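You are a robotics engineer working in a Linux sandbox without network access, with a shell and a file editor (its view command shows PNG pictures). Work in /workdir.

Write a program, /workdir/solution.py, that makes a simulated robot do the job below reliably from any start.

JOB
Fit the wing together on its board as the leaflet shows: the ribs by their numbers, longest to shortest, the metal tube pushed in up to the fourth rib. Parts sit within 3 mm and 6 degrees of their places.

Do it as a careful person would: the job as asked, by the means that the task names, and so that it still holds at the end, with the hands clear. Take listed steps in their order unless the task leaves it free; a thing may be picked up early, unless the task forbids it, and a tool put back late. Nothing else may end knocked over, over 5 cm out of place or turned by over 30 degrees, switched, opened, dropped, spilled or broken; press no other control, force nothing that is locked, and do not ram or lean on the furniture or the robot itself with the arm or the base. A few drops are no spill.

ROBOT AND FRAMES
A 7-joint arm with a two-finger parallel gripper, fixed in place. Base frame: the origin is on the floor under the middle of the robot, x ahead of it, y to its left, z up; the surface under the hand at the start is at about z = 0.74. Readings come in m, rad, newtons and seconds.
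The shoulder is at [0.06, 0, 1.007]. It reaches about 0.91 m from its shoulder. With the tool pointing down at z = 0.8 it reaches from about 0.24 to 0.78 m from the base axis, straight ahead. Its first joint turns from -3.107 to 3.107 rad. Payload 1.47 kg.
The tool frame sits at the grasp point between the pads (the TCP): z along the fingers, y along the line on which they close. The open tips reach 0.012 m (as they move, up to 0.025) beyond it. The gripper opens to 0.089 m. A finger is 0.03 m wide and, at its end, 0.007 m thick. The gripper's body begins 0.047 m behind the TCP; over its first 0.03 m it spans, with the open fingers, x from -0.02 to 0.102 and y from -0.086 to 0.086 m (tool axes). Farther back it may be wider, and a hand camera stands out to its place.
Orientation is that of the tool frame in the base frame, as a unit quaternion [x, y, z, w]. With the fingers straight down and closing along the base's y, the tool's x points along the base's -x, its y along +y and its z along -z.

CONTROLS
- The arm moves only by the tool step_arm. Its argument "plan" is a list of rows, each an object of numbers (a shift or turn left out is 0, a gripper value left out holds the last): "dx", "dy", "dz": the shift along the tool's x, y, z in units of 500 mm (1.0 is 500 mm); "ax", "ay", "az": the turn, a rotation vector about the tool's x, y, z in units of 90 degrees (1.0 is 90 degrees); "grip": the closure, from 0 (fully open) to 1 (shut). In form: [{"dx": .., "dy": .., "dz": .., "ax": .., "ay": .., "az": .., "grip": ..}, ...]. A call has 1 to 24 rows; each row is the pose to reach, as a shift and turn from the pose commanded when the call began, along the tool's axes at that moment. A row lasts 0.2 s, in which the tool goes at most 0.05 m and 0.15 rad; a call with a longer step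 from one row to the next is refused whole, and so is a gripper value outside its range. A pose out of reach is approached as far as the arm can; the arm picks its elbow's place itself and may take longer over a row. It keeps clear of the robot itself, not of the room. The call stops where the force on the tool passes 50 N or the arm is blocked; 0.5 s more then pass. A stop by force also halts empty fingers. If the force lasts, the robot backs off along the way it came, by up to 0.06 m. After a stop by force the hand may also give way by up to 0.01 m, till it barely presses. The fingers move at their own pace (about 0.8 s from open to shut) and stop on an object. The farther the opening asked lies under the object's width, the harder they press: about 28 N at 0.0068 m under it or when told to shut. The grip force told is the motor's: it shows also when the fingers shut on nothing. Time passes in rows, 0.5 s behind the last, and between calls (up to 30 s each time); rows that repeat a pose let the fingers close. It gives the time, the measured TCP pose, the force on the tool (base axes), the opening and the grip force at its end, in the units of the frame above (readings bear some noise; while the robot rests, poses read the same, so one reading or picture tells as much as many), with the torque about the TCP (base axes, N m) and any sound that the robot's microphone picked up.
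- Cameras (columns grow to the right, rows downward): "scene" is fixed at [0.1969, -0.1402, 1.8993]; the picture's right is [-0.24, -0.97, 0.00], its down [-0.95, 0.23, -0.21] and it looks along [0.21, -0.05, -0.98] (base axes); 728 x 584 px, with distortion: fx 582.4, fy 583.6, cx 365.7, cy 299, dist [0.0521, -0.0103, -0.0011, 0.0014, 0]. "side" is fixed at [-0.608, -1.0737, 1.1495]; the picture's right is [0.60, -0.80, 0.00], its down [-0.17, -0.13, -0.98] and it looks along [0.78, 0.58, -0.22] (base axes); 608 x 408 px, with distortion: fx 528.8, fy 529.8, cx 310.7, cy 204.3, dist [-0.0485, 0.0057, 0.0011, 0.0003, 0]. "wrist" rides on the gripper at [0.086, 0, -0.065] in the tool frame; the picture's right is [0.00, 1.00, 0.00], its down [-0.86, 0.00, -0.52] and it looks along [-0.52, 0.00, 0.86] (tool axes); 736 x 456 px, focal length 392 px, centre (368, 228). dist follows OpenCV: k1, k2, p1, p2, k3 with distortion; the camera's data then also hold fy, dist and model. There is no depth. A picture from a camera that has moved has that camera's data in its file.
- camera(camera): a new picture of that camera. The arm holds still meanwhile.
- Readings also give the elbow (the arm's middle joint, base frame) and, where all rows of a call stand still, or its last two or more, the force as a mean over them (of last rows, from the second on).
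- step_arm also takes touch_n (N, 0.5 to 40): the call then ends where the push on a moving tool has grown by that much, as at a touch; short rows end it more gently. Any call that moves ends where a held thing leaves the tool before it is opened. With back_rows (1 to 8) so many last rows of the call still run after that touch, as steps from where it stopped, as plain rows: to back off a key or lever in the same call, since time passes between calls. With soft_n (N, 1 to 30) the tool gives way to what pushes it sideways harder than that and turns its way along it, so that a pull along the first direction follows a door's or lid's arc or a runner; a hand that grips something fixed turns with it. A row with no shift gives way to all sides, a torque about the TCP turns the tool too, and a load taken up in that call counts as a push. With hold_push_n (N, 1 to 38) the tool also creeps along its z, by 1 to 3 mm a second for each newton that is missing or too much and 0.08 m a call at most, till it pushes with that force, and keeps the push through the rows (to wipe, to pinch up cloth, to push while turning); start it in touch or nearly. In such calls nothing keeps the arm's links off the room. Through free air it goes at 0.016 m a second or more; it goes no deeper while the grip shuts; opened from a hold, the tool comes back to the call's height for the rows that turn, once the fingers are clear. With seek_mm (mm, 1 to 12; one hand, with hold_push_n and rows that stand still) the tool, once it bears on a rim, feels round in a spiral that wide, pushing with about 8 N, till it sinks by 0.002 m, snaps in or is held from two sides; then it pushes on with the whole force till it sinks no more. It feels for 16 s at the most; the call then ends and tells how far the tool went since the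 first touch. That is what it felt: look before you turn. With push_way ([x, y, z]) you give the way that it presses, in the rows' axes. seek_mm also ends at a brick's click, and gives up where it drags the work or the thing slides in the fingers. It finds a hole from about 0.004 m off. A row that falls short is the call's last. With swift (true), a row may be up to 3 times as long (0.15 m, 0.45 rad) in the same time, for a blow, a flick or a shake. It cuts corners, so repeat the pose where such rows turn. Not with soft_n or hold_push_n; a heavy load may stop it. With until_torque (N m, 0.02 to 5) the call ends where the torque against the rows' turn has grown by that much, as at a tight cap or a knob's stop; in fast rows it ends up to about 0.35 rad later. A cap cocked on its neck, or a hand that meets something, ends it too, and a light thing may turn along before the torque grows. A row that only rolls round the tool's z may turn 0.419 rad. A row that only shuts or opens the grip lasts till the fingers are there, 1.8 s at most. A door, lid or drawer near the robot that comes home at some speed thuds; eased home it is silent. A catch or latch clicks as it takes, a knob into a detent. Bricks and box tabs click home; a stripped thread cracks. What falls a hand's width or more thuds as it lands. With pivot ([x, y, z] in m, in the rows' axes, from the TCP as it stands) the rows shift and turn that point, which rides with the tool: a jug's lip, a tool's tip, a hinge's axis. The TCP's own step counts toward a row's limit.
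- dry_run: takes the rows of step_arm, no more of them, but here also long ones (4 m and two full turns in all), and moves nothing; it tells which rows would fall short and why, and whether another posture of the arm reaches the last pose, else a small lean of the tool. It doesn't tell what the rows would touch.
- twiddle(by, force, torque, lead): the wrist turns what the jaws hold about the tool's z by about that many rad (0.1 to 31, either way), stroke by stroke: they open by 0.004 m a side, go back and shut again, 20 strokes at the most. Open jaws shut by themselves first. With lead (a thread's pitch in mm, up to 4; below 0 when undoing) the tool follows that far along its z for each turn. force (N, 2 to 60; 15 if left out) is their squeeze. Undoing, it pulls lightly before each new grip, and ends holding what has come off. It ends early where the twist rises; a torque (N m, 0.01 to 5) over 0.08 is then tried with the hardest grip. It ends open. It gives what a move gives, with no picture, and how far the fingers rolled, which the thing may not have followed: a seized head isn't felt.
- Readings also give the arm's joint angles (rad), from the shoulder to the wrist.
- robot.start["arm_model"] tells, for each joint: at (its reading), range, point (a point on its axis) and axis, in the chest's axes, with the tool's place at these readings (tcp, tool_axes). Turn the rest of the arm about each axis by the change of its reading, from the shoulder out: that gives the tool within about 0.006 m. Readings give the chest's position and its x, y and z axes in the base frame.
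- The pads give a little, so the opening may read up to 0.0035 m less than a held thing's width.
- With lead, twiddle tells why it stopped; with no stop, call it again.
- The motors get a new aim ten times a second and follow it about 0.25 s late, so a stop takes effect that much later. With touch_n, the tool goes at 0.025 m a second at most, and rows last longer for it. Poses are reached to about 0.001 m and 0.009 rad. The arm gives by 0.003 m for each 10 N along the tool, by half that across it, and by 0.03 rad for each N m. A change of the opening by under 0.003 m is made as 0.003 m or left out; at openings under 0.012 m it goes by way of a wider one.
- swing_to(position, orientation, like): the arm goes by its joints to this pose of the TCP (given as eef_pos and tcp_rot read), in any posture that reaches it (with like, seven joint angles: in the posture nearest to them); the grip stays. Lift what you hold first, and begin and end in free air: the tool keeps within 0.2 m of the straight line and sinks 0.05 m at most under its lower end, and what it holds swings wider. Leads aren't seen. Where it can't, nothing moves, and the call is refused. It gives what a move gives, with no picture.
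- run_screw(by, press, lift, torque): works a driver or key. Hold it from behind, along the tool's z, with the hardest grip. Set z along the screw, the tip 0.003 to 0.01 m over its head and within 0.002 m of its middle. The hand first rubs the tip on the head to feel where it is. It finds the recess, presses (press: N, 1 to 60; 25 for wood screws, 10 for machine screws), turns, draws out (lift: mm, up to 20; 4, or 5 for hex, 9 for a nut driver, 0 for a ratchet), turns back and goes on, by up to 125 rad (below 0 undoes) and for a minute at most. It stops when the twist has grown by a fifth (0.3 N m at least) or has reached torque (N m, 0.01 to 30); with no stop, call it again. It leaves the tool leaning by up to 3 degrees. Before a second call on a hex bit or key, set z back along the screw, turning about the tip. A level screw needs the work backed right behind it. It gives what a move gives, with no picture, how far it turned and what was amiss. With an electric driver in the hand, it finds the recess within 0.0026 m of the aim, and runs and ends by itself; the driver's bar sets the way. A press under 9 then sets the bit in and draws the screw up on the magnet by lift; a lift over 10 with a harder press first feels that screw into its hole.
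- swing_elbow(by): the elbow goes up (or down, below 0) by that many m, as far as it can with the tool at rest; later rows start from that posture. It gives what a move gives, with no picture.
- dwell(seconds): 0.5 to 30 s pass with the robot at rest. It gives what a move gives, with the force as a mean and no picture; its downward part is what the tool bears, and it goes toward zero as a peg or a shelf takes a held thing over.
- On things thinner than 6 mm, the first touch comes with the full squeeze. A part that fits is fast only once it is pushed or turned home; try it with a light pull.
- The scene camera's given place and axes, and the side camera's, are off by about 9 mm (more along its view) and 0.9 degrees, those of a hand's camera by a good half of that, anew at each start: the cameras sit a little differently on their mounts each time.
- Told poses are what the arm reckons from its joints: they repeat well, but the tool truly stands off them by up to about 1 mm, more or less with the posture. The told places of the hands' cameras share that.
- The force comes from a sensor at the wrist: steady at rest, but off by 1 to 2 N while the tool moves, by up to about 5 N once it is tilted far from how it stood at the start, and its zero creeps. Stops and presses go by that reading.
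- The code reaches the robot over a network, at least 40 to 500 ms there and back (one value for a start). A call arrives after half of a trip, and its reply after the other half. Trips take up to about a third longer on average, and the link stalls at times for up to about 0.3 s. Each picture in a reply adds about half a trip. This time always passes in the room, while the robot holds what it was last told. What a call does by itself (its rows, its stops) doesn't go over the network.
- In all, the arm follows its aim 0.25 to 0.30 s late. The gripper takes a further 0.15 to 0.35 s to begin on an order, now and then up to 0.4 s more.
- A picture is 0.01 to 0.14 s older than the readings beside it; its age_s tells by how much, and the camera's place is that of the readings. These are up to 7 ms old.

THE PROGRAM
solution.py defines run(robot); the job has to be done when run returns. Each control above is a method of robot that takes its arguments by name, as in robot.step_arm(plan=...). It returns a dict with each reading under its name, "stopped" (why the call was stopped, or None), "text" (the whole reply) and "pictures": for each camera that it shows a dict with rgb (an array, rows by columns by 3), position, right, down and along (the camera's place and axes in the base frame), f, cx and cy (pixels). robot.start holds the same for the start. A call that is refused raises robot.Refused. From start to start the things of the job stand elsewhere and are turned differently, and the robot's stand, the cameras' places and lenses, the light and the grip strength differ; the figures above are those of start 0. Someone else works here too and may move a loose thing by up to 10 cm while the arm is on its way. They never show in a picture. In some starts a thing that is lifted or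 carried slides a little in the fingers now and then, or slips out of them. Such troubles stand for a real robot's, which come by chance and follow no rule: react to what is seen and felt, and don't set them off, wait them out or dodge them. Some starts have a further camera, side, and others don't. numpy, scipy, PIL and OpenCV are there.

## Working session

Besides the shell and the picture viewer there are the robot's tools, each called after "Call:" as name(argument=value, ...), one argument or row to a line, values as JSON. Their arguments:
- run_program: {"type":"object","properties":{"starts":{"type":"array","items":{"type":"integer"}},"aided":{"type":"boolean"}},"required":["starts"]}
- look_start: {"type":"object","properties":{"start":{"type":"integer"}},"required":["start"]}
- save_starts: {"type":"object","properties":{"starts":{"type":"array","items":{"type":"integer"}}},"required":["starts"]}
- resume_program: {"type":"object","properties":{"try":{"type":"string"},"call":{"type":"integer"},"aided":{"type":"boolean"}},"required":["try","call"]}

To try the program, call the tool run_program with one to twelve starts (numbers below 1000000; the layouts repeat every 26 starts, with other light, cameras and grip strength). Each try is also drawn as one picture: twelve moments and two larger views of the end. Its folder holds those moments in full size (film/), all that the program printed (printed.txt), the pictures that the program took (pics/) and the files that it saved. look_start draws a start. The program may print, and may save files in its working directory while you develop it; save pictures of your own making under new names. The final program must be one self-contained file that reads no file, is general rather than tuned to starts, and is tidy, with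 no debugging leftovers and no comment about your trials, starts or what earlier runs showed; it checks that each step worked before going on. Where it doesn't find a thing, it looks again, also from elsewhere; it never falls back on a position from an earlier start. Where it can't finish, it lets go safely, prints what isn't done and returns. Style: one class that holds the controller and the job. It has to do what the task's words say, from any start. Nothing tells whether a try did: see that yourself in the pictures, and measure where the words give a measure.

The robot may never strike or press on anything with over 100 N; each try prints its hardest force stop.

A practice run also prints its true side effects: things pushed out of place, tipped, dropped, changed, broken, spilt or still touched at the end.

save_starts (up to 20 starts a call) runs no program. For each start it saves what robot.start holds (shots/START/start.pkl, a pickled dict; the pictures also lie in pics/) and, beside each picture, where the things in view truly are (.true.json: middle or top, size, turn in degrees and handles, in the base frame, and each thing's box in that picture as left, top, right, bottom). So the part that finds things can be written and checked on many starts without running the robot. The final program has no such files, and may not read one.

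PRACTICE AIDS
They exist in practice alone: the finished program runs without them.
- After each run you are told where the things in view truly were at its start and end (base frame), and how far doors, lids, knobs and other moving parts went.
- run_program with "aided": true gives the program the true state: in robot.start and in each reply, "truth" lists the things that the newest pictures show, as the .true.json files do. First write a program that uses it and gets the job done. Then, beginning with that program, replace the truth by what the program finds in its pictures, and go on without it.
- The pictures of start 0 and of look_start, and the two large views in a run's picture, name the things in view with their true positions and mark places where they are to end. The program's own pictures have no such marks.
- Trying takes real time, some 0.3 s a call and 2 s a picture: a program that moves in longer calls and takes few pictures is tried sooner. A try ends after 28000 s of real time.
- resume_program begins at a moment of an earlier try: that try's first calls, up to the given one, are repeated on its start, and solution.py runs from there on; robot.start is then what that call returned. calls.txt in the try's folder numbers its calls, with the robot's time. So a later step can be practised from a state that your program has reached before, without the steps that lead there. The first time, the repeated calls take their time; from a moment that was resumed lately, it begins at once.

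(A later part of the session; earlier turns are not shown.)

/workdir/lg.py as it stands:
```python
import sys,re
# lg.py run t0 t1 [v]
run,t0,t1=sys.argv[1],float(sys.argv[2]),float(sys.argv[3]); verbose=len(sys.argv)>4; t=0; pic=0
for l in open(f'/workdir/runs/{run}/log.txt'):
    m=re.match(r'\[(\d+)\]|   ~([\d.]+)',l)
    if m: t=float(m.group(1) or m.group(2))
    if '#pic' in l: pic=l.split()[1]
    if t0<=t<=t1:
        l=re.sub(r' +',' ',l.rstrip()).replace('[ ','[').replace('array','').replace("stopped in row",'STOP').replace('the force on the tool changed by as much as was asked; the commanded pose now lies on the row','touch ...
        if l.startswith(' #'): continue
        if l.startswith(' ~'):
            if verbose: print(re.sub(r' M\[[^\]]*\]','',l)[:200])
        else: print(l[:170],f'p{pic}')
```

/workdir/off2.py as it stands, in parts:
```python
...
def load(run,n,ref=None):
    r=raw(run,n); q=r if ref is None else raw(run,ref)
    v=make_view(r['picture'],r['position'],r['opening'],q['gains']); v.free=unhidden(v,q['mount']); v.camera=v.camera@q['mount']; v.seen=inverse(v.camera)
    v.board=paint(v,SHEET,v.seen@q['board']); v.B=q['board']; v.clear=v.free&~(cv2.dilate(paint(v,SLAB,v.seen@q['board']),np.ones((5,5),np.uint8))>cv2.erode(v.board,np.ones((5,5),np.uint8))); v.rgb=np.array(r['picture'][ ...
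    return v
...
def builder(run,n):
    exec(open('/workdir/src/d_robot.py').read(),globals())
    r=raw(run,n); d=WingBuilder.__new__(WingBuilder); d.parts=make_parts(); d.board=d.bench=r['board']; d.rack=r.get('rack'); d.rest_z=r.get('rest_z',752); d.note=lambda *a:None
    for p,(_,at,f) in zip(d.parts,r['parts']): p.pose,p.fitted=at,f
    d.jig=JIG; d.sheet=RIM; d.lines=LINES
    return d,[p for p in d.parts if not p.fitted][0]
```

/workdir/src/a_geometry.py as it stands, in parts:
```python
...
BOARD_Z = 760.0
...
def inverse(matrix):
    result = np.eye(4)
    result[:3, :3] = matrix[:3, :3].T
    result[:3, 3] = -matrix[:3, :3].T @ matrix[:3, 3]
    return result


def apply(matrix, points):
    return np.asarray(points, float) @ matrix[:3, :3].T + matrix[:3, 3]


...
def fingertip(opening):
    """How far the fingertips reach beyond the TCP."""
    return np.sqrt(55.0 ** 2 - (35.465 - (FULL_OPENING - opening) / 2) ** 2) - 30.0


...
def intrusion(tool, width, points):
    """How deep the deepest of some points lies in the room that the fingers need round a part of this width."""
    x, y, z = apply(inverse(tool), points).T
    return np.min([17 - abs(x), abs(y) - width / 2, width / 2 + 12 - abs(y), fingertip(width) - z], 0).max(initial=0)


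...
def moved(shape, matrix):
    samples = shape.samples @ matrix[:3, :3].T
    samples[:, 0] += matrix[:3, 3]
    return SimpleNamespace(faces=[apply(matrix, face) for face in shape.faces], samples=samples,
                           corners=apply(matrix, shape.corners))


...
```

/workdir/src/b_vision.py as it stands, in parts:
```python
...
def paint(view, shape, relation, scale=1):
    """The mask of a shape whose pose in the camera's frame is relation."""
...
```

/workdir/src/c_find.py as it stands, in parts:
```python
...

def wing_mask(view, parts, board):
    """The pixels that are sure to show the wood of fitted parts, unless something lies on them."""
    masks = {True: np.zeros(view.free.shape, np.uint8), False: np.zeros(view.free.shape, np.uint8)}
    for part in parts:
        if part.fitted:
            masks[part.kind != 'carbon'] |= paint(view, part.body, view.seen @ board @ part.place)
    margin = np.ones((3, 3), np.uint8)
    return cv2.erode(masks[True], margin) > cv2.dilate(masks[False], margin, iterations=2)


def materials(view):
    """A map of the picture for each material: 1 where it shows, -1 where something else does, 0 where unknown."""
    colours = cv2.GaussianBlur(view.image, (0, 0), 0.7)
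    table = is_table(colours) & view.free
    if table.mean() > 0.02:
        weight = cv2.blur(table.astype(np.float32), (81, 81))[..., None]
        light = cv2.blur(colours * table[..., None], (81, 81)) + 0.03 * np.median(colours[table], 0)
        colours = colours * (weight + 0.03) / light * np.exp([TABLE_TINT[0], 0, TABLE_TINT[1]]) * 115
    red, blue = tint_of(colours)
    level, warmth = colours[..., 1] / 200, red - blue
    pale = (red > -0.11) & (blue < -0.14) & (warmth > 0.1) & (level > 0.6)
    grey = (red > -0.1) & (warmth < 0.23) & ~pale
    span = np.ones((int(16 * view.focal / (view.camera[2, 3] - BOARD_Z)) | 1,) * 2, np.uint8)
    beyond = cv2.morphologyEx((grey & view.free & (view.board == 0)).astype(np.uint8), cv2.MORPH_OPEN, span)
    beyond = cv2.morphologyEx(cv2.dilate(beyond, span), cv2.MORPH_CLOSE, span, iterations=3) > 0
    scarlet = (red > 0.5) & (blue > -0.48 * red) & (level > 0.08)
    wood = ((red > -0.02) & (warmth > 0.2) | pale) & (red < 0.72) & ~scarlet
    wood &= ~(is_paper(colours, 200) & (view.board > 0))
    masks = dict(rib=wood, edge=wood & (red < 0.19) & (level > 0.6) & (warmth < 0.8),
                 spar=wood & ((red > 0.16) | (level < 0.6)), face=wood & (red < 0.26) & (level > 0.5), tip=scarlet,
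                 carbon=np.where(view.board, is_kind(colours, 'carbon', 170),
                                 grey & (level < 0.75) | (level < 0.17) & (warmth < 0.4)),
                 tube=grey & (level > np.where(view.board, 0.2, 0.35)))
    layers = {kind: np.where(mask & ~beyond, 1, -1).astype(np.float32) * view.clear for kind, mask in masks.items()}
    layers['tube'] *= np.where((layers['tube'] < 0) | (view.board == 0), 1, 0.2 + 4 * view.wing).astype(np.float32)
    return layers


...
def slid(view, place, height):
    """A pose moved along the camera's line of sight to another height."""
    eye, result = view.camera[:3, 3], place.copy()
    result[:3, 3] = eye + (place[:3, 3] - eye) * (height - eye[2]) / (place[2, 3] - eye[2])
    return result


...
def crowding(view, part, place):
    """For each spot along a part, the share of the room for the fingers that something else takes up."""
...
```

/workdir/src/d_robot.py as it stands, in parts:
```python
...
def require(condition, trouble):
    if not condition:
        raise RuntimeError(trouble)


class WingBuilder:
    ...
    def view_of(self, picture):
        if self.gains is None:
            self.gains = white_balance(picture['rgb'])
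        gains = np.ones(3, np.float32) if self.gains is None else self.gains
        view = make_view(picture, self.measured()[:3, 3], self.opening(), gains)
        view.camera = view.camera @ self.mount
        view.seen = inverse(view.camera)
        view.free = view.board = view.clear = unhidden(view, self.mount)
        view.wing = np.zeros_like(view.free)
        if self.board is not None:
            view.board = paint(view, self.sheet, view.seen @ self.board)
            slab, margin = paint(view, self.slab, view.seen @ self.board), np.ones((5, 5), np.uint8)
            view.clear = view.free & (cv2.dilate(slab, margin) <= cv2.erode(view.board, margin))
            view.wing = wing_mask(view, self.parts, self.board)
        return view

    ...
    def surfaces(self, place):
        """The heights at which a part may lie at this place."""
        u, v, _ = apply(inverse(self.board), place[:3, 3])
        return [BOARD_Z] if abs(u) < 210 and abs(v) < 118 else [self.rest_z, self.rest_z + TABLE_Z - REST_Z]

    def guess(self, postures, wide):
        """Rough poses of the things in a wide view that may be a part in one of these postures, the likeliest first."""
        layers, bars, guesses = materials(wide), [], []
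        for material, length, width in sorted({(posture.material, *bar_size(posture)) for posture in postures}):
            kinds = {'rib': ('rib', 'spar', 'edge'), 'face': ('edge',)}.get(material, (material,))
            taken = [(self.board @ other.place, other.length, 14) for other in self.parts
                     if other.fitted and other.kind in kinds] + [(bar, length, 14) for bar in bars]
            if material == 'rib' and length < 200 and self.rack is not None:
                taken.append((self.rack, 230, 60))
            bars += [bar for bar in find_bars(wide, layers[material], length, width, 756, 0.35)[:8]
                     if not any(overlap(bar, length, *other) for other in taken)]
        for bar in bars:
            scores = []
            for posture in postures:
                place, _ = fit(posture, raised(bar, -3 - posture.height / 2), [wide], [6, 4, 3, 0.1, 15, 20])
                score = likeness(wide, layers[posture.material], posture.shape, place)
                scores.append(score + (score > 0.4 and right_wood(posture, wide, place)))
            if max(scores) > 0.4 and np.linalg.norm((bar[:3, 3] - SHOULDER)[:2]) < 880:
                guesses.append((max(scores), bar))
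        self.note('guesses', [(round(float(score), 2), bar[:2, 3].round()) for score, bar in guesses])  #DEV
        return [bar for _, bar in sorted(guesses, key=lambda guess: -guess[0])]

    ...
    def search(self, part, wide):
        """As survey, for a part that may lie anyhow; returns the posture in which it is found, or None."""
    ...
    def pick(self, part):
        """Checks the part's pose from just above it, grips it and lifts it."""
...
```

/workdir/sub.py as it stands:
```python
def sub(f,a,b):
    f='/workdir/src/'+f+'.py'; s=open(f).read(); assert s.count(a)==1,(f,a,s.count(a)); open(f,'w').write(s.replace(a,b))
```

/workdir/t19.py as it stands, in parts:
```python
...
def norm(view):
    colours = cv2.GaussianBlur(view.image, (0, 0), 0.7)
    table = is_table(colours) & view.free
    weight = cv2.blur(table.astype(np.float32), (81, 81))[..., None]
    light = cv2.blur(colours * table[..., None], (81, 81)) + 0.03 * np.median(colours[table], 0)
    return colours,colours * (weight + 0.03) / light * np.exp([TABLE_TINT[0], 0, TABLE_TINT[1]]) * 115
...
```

View /workdir/v/a.png

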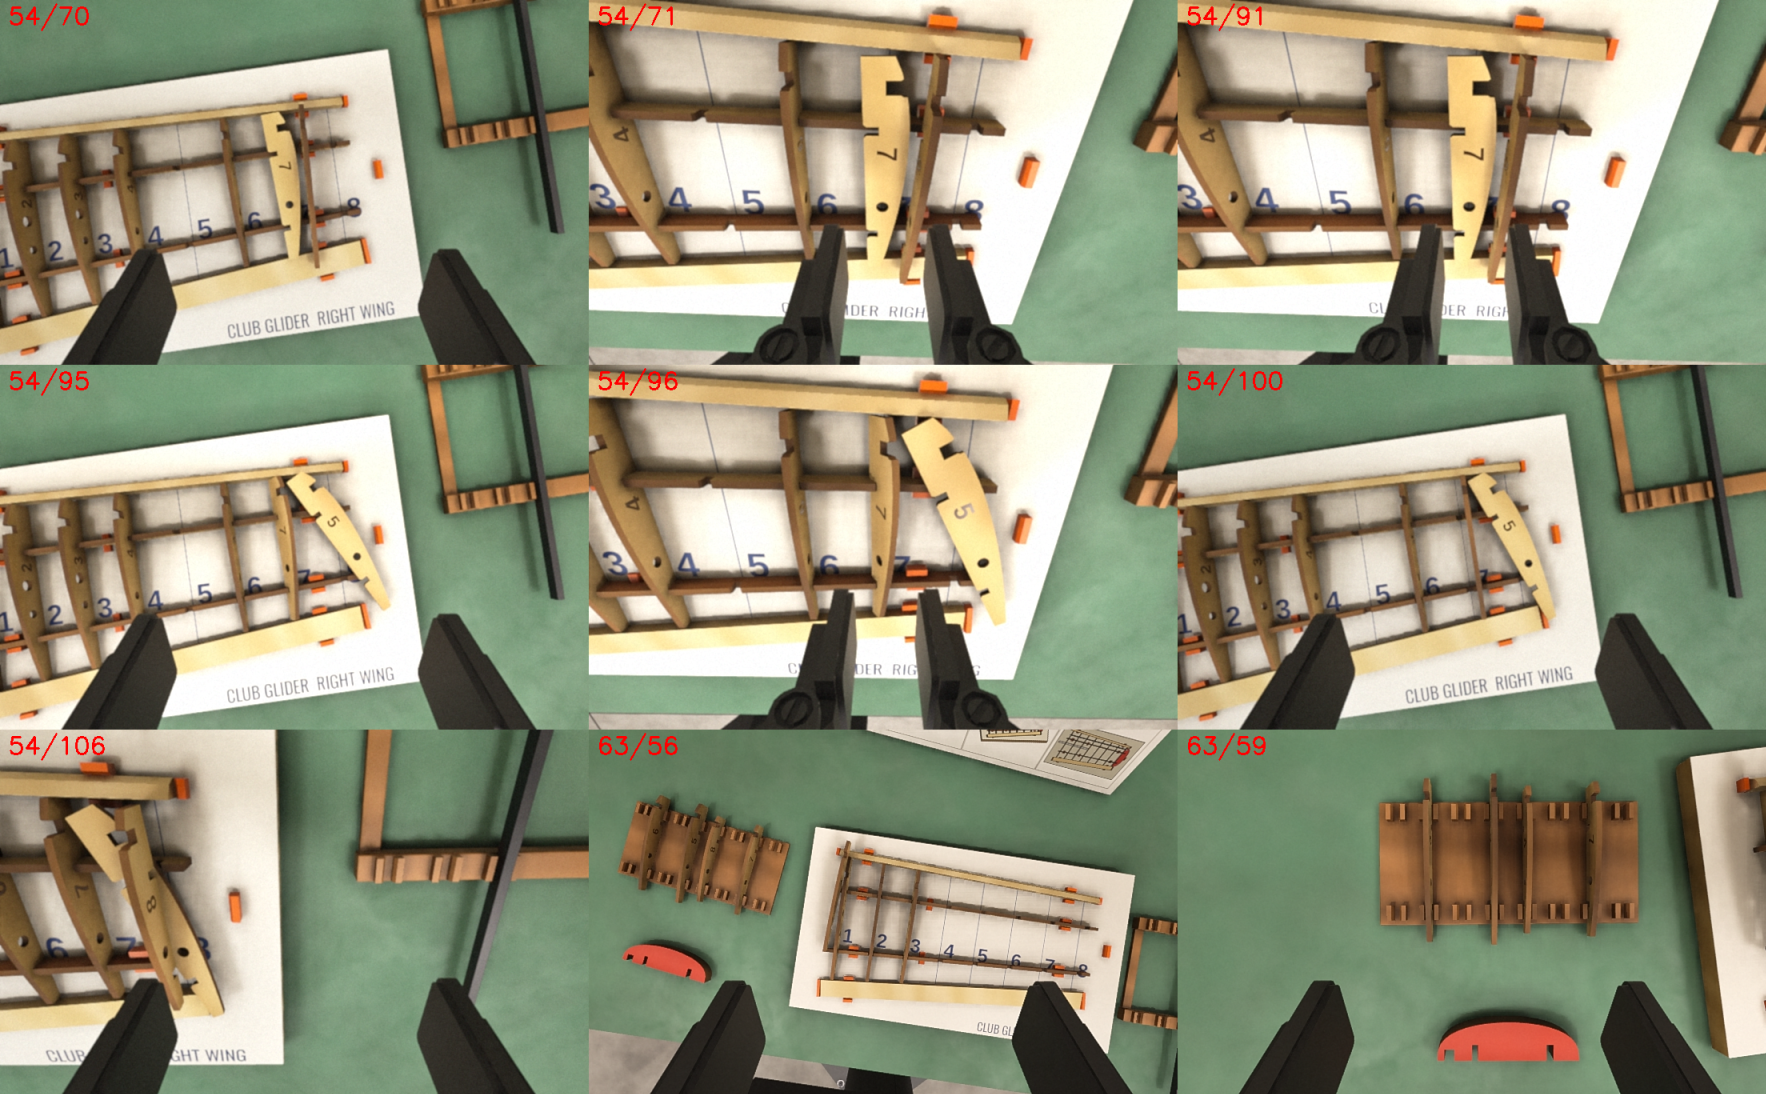

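```bash
cd /workdir && python lg.py 031_start63 890 1130 | grep -v "guesses \[\]\|=====" | cut -c1-140 | tail -12; cat > t51.py <<'E'
from off2 import *
import re,sys,pickle
# all wide views that led to a good identification on the board, plus listed misses
cases=[]
for r in sorted(glob.glob('runs/0*_start*')):
    if r[5:8] not in ('025','026','030','031'): continue
    n=0; w=None; k=0
    for l in open(r+'/log.txt'):
        if '#pic' in l: n=int(l.split()[1])
        if 'guesses' in l: w=n
        m=re.search(r'identified (.*?) (-?\d+) \[(.*?)\] ypr.*\] ([\d.]+)',l)
        if m and w and float(m.group(4))>0.6 and 'tube' not in l:
            at=np.array(m.group(3).split(),float)
            if at[2]>758 and k<4: cases.append((r[5:],w,at)); k+=1
            w=None
cases+=[('031_start63',56,np.array([456,116,775.])),('030_start49',70,np.array([421,337,770.]))]
out={}
for run,w,at in cases[int(sys.argv[2])::2]:
    v=load(run,w); d,p=builder(run,w)
    bars=[b for b in d.guess([p,*p.fallen],v) if d.surfaces(b)==[BOARD_Z]]
    ds=[int(np.linalg.norm((slid(v,b,at[2]+5)[:3,3]-at)[:2])) for b in bars]
    out[(run,w,p.name)]=ds
pickle.dump(out,open(f'/tmp/g{sys.argv[1]}{sys.argv[2]}.pkl','wb'))
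E
(python t51.py old 0 & python t51.py old 1; wait)
python - <<'E'
from sub import sub
sub('c_find','''def wing_mask(view, parts, board):
    """The pixels that are sure to show the wood of fitted parts, unless something lies on them."""
    masks = {True: np.zeros(view.free.shape, np.uint8), False: np.zeros(view.free.shape, np.uint8)}
    for part in parts:
        if part.fitted:
            masks[part.kind != 'carbon'] |= paint(view, part.body, view.seen @ board @ part.place)
    margin = np.ones((3, 3), np.uint8)
    return cv2.erode(masks[True], margin) > cv2.dilate(masks[False], margin, iterations=2)
''','''def wing_masks(view, parts, board):
    """The pixels that may show a fitted part, and those that are sure to show its wood unless something lies on it."""
    wood, carbon = np.zeros((2, *view.free.shape), np.uint8)
    for part in parts:
        if part.fitted:
            (carbon if part.kind == 'carbon' else wood)[paint(view, part.body, view.seen @ board @ part.place) > 0] = 1
    margin = np.ones((3, 3), np.uint8)
    return cv2.dilate(wood | carbon, margin) > 0, cv2.erode(wood, margin) > cv2.dilate(carbon, margin, iterations=2)
''')
sub('c_find',"""    layers['tube'] *= np.where((layers['tube'] < 0) | (view.board == 0), 1, 0.2 + 4 * view.wing).astype(np.float32)
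""","""    for kind in ('rib', 'edge', 'spar', 'face'):
        layers[kind][view.wing & (layers[kind] > 0)] = 0
    layers['tube'] *= np.where((layers['tube'] < 0) | (view.board == 0), 1, 0.2 + 4 * view.wood).astype(np.float32)
""")
sub('d_robot','view.wing = np.zeros_like(view.free)','view.wing = view.wood = np.zeros_like(view.free)')
sub('d_robot','view.wing = wing_mask(','view.wing, view.wood = wing_masks(')
sub('d_robot','''            kinds = {'rib': ('rib', 'spar', 'edge'), 'face': ('edge',)}.get(material, (material,))
            taken = [(self.board @ other.place, other.length, 14) for other in self.parts
                     if other.fitted and other.kind in kinds] + [(bar, length, 14) for bar in bars]
''','''            taken = [(bar, length, 14) for bar in bars]
''')
s=open('off2.py').read().replace("v.wing=wing_mask(","v.wing,v.wood=wing_masks(");open('off2.py','w').write(s)
E
(python t51.py new 0 & python t51.py new 1; wait)
cat > t52.py <<'E'
import pickle
L=lambda n:{**pickle.load(open(f'/tmp/g{n}0.pkl','rb')),**pickle.load(open(f'/tmp/g{n}1.pkl','rb'))}
a,b=L('old'),L('new')
ok=lambda x:bool(x) and min(x)<25
print(len(a),sum(map(ok,a.values())),sum(map(ok,b.values())),'false',sum(d>=25 for x in a.values() for d in x),sum(d>=25 for x in b.values() for d in x))
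for k in sorted(a):
    if not(ok(a[k]) and ok(b[k])): print(k,a[k],b[k])
E
python t52.py
```

```text
[1041] grip 6.06 [70.9 -0. 31.2] ypr[0. 0. 180.] [526.5 111.2 807.4] ypr[-3.9 -1.7 180. ] 4.0 p123
[1049] hover [0. -0.6 0. -0. -0. -8.4] 2 p124
[1049] TROUBLE rib 4 it is no longer where it was seen p124
[1073] identified rib 4 50 [456.1 109.1 780.9] ypr[-3.9 -1.8 -50.2] 0.85 p127
[1073] grip 5.71 [38.9 -0. 34.7] ypr[0. 0. 180.] [494.5 113.6 810.6] ypr[-3.9 -1.8 180. ] 4.1 p127
[1081] hover [0. -0.7 -0. -0. -0. -7.9] 5 p128
[1081] TROUBLE rib 4 it is no longer where it was seen p128
[1105] identified rib 4 50 [456.2 109.2 781.3] ypr[-3.9 -1.7 -50.4] 0.86 p131
[1105] grip 5.5 [38.9 -0. 34.7] ypr[0. 0. 180.] [494.6 113.7 811. ] ypr[-3.9 -1.7 180. ] 4.2 p131
[1113] hover [0. 0. 0. 0. 0. 0.] 0 p132
[1113] TROUBLE rib 4 it is no longer where it was seen p132
[1121] guesses [(1.46, ([423., -273.]))] p133
68 59 66 false 2 8
('026_start0', 45, 'rib 2') [] [4]
('026_start13', 71, 'carbon spar') [] []
('026_start8', 35, 'trailing edge') [] []
('030_start41', 57, 'rib 3') [] [2]
('030_start49', 70, 'rib 5') [177] [93, 48, 5, 180, 137]
('031_start63', 56, 'rib 4') [] [4]
('031_start63', 117, 'rib 4') [] [8]
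('031_start63', 121, 'rib 4') [] [8]
('031_start63', 125, 'rib 4') [] [6]
```

```bash
cd /workdir && python - <<'E'
from sub import sub
sub('a_geometry','''    """How deep the deepest of some points lies in the room that the fingers need round a part of this width."""
    x, y, z = apply(inverse(tool), points).T
    return np.min([17 - abs(x), abs(y) - width / 2, width / 2 + 12 - abs(y), fingertip(width) - z], 0).max(initial=0)
''','''    """How deep the deepest of some points lies under or between the fingers, as they go round a part of this width."""
    x, y, z = apply(inverse(tool), points).T
    return np.min([17 - abs(x), width / 2 + 12 - abs(y), fingertip(width) - z], 0).max(initial=0)
''')
sub('d_robot','''room = 15 * part.crowding.get(-spot if way else spot, 0) + intrusion(tool, width, work)''','''room = 15 * part.crowding.get(-spot if way else spot, 0) + 2 * intrusion(tool, width, work)''')
sub('d_robot','''    def pick(self, part):
        """Checks the part's pose from just above it, grips it and lifts it."""''','''    def pick(self, part, astray=False):
        """Checks the part's pose from just above it, grips it and lifts it; a part astray may show too little for that."""''')
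sub('d_robot','''        part.pose = None
        require(count >= 15, 'it is no longer where it was seen')
''','''        place, part.pose = place if count >= 15 else part.pose, None
        require(count >= 15 or astray, 'it is no longer where it was seen')
''')
sub('d_robot','''        self.pick(found)
        part.blocked.clear()
''','''        self.pick(found, astray=part.hint is not None)
        part.blocked.clear()
''')
sub('d_robot','''                print(f'{part.name}: {trouble}')
''','''                print(f'{part.name}: {trouble}')
                self.troubled = True
''')
sub('d_robot','''        self.held = None            # pose of the part in the fingers, in the tool's frame
''','''        self.held = None            # pose of the part in the fingers, in the tool's frame
        self.troubled = False       # whether something has gone amiss since the last review
''')
sub('d_robot','''        """Looks again at the parts that later ones can jolt out of place, and fits those anew that have moved."""
        checks = {'edge': self.inspect, 'tip': self.inspect, 'carbon': self.slide_back}
        for part in self.parts:
''','''        """Looks again at the parts that later ones can jolt out of place, and fits those anew that have moved.

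        After a trouble this takes in the spars or the ribs too, as long as nothing lies on them.
        """
        checks = {'edge': self.inspect, 'tip': self.inspect, 'carbon': self.slide_back}
        kinds = {part.kind for part in self.parts if part.fitted}
        if self.troubled and 'carbon' not in kinds:
            checks['rib' if 'rib' in kinds else 'spar'] = self.inspect
        self.troubled = False
        for part in self.parts:
''')
sub('d_robot','''                if part.name in ('rib 8', 'tube'):
''','''                if self.troubled or part.name in ('rib 8', 'tube'):
''')
E
grep -n "TROUBLE" runs/031_start61/log.txt | tail -1;  grep -n "TROUBLE" runs/031_start64/log.txt | head -1; grep -n "TROUBLE" runs/031_start52/log.txt | head -1; python lg.py 031_start64 60 90 v | tail -22
```

```text
657:[784] TROUBLE tip block the fingers did not get round it
52:[81] TROUBLE main spar the fingers did not get round it
439:[531] TROUBLE carbon spar it is no longer where it was seen
[60] guesses [(1.7, ([431., -635.])), (0.81, ([486., -355.])), (0.74, ([489., -388.]))] p9
 ~64.0 at [469.8 -543.3 865. ] h-113 e[-0.2 -0.4 -0. 3.4 1.1 -1.5] F[-0.5, 0.2, -0.1] o88.8 g0.0
 ~65.0 at [469.8 -543.3 865. ] h-113 e[0.5 -0.3 -0.2 2. 0.1 -2.3] F[-0.3, 0.2, -0.1] o88.8 g0.1 swing
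 ~65.9 at [469.8 -543.3 853.2] h-113 e[0.9 -0.4 -0. 0.7 3. -2.4] F[-0.4, 0.1, 0.1] o88.8 g0.0
[67] measured main spar 0 [429.3 -634.2 742.5] ypr[157.7 0.4 -18.6] 0.65 True p10
[67] grip 0.53 [80. -0. 28.6] ypr[180. 0. 180.] [354.4 -605.9 770.7] ypr[-22.3 0. 180. ] 4.0 p10
 ~71.7 at [351.3 -604.6 865. ] h-22 e[-0.1 0.1 -0.8 0.8 3.9 -2.2] F[0.0, 0.3, 0.4] o12.9 g0.1
 ~73.3 at [351.3 -604.6 865. ] h-22 e[0.5 0.5 -0.3 3.9 -0.8 1.7] F[-0.1, 0.0, 0.3] o12.9 g0.1 swing
 ~74.1 at [351.3 -604.6 828.2] h-22 e[0.4 0.2 -3.5 0.8 3.9 1.7] F[0.1, 0.0, 1.4] o12.9 g0.2
[75] hover [-0. -1.6 -0. -0. 0. -3.7] 76 p11
 ~77.0 at [355.1 -604.2 798.7] h-22 e[0.1 0.1 -0.6 3.9 -0.8 -2. ] F[0.1, 0.0, 0.3] o12.9 g0.0
 ~79.0 at [355.1 -604.2 770.7] h-22 e[0. 0.1 -0.6 5.9 -1.2 -2. ] F[0.1, 0.0, 0.5] o12.9 g0.1 {5}
 ~81.2 at [355.1 -604.2 770.7] h-22 e[0.3 0.3 -1.5 3.9 -0.8 -2. ] F[1.0, -1.3, 3.1] o6.7 g27.7
[81] TROUBLE main spar the fingers did not get round it p11
 ~83.2 at [355.1 -604.2 770.7] h-22 e[-0.5 -0.2 0.3 2. -0.4 -2. ] F[-0.1, -0.1, 0.1] o14.8 g0.0
 ~84.8 at [355.1 -604.2 815.7] h-22 e[-0.4 -0. 0.5 3.9 -0.8 -2. ] F[-0.1, 0.0, 0.1] o14.8 g0.0
[85] ===== main spar p11
 ~85.6 at [355.1 -604.2 835. ] h-22 e[-0.8 -0.5 1. 3.5 -2.7 -2. ] F[0.0, -0.2, 0.2] o14.8 g0.2
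 ~88.1 at [408.4 -601.6 1069.9] h-60 e[-0.4 0.2 0.3 1.2 -3.4 -3.1] F[-0.2, 0.0, 0.3] o88.8 g0.1
 ~89.0 at [408.4 -601.6 1069.9] h-60 e[-0.2 -0.1 0.1 2.6 -1.4 -4.5] F[-0.4, 0.1, 0.2] o88.8 g0.0 swing
 ~89.8 at [408.4 -601.6 1069.9] h-60 e[-0.3 -0. 0.2 2.6 -1.4 -4.5] F[-0.5, 0.1, 0.3] o88.8 g0.0
```

```bash
cd /workdir && python - <<'E'
import glob,re,numpy as np
rows=[]
for f in sorted(glob.glob('runs/0[23]*_start*/log.txt')):
    for l in open(f):
        m=re.search(r'measured (main spar|rear spar) 0 \[(.*?)\] ypr\[(.*?)\] ([\d.-]+) (\w+)',l)
        if m: rows.append((f[5:-8],m.group(1),abs(float(m.group(3).split()[2])),float(m.group(4)),m.group(5)))
ok=[r for r in rows if r[3]>0.5 and r[4]=='True']
print(len(rows),len(ok)); print(sorted([(r[2],r[3],r[0]) for r in ok])[-8:]); print(sorted([(r[3],r[2],r[0]) for r in ok])[:8]); print([r for r in rows if r not in ok])
E
python lg.py 031_start64 85 140 | cut -c1-150; python lg.py 031_start61 760 830 | cut -c1-150;  python lg.py 031_start61 780 785 v; python lg.py 031_start52 500 570 | cut -c1-150
```

```text
129 116
[(1.3, 0.99, '026_start3'), (1.4, 0.91, '026_start8'), (2.3, 0.95, '025_start34'), (4.5, 0.71, '020_start27'), (5.1, 0.73, '030_start1'), (5.2, 0.72, '031_start53'), (5.2, 0.73, '026_start1'), (18.6, 0.65, '031_start64')]
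[(0.65, 18.6, '031_start64'), (0.71, 4.5, '020_start27'), (0.72, 0.1, '020_start29'), (0.72, 0.2, '030_start41'), (0.72, 0.2, '031_start52'), (0.72, 5.2, '031_start53'), (0.73, 0.0, '026_start0'), (0.73, 0.2, '020_start76')]
[('020_start27', 'main spar', 5.6, 0.82, 'False'), ('025_start39', 'rear spar', 0.5, 0.81, 'False'), ('025_start39', 'rear spar', 0.5, 0.81, 'False'), ('025_start39', 'rear spar', 0.5, 0.82, 'False'), ('025_start39', 'rear spar', 0.4, 0.51, 'False'), ('025_start39', 'rear spar', 0.0, 0.16, 'False'), ('025_start39', 'rear spar', 0.0, 0.46, 'False'), ('025_start39', 'rear spar', 0.6, 0.81, 'False'), ('025_start39', 'rear spar', 0.3, 0.3, 'False'), ('025_start39', 'rear spar', 0.6, 0.81, 'False'), ('025_start39', 'rear spar', 0.2, 0.5, 'False'), ('026_start1', 'main spar', 6.1, 0.85, 'False'), ('030_start1', 'main spar', 6.2, 0.84, 'False')]
[85] ===== main spar p11
[91] guesses [(1.76, ([428., -632.])), (1.45, ([485., -501.])), (1.48, ([479., -479.])), (0.42, ([491., -387.])), (0.65, ([421., -385.]))] p12
[110] identified leading edge 0 [428.6 -634.8 740.5] ypr[-22.3 -0. -0.7] 0.98 p14
[128] identified trailing edge 0 [481.5 -490.3 752.2] ypr[-0.7 -0. 0.2] 0.68 p16
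[761] board [-0.08 0.7 0.07 0.07 -0.05 -0.42] 366 p89
[761] inspected carbon spar [0. 0. 0. 0. 0. 0.] 141 0.0 p89
[761] ===== tip block p89
[767] guesses [(1.68, ([41., 541.]))] p90
[773] measured tip block 0 [38.8 538. 740.3] ypr[-32.7 -0. 0. ] 0.98 True p91
[773] grip 0.0 [0. 0. 35.7] ypr[0. 0. 180.] [38.8 538. 775.9] ypr[-32.7 -0. 180. ] 30.0 p91
[781] hover [-0.2 0. 0.2 0. -0. -0.8] 206 p92
[784] TROUBLE tip block the fingers did not get round it p92
[787] ===== tip block p92
[796] guesses [(1.7, ([25., 590.]))] p93
[808] identified tip block 0 [25.5 587.4 740. ] ypr[-33.9 -0.1 -0.2] 0.98 p95
[808] grip 0.0 [0. 0. 35.7] ypr[0. 0. 180.] [25.5 587.4 775.7] ypr[-33.9 0. 180. ] 30.0 p95
[817] hover [-0.1 0.4 0.4 0. -0. -0.7] 205 p96
[828] board [0.24 -0.39 0.12 0.06 -0.11 1.04] 133 p97
[828] in hand [-0.06 -0.06 0. 0. 0. -2.13] 133 p97
[781] hover [-0.2 0. 0.2 0. -0. -0.8] 206 p92
 ~781.7 at [38.7 538.1 804.1] h-33 e[0. -0.7 -0.5 -0. -0. -0.2] F[-1.2, 0.7, 0.7] o38.9 g0.1
 ~784.1 at [38.7 538.1 776.1] h-33 e[-0.1 -0.8 -3.9 5.8 -1.7 -0.2] F[-0.9, 0.1, 1.6] o38.9 g0.1 {5} STOP 7: touch's line, as far along as the tool got
[784] TROUBLE tip block the fingers did not get round it p92
[502] board [-0.23 0.18 0.16 0.01 -0.12 -0.05] 215 p59
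[502] inspected rib 8 [-0. -0.3 0.6 -0. -6. -2.3] 113 1.1 p59
[502] ===== leading edge p59
[507] board [0.15 0.03 0.13 0.05 -0.06 -0.55] 343 p60
[507] inspected leading edge [-0. -0.3 0.2 -0. 1.7 -2.3] 226 0.7 p60
[507] ===== trailing edge p60
[512] board [0.31 -0.29 0.26 -0.18 0.04 -0.11] 325 p61
[512] inspected trailing edge [0. 0. -0.8 0. -1.1 0.4] 144 0.9 p61
[512] ===== carbon spar p61
[518] guesses [(1.52, ([428., -465.]))] p62
[524] measured carbon spar 0 [428.2 -455.1 739.4] ypr[3.2 -0. -0. ] 0.74 True p63
[524] grip 0.0 [0. 0. 26.7] ypr[0. 0. 180.] [428.2 -455.1 766. ] ypr[3.2 0. 180. ] 6.0 p63
[531] hover [0. 0.5 -0. -0. -0. -1. ] 1 p64
[531] TROUBLE carbon spar it is no longer where it was seen p64
[535] ===== carbon spar p64
[541] guesses [(1.65, ([429., -464.]))] p65
[554] identified carbon spar 0 [428.4 -464.6 750.8] ypr[-176.7 -0.1 0. ] 0.64 p67
[554] grip 0.0 [0. 0. 26.7] ypr[0. 0. 180.] [428.4 -464.6 777.4] ypr[-176.7 0. 180. ] 6.0 p67
[564] hover [0. -0.1 -0. -0. -0. -1.9] 175 p68
```

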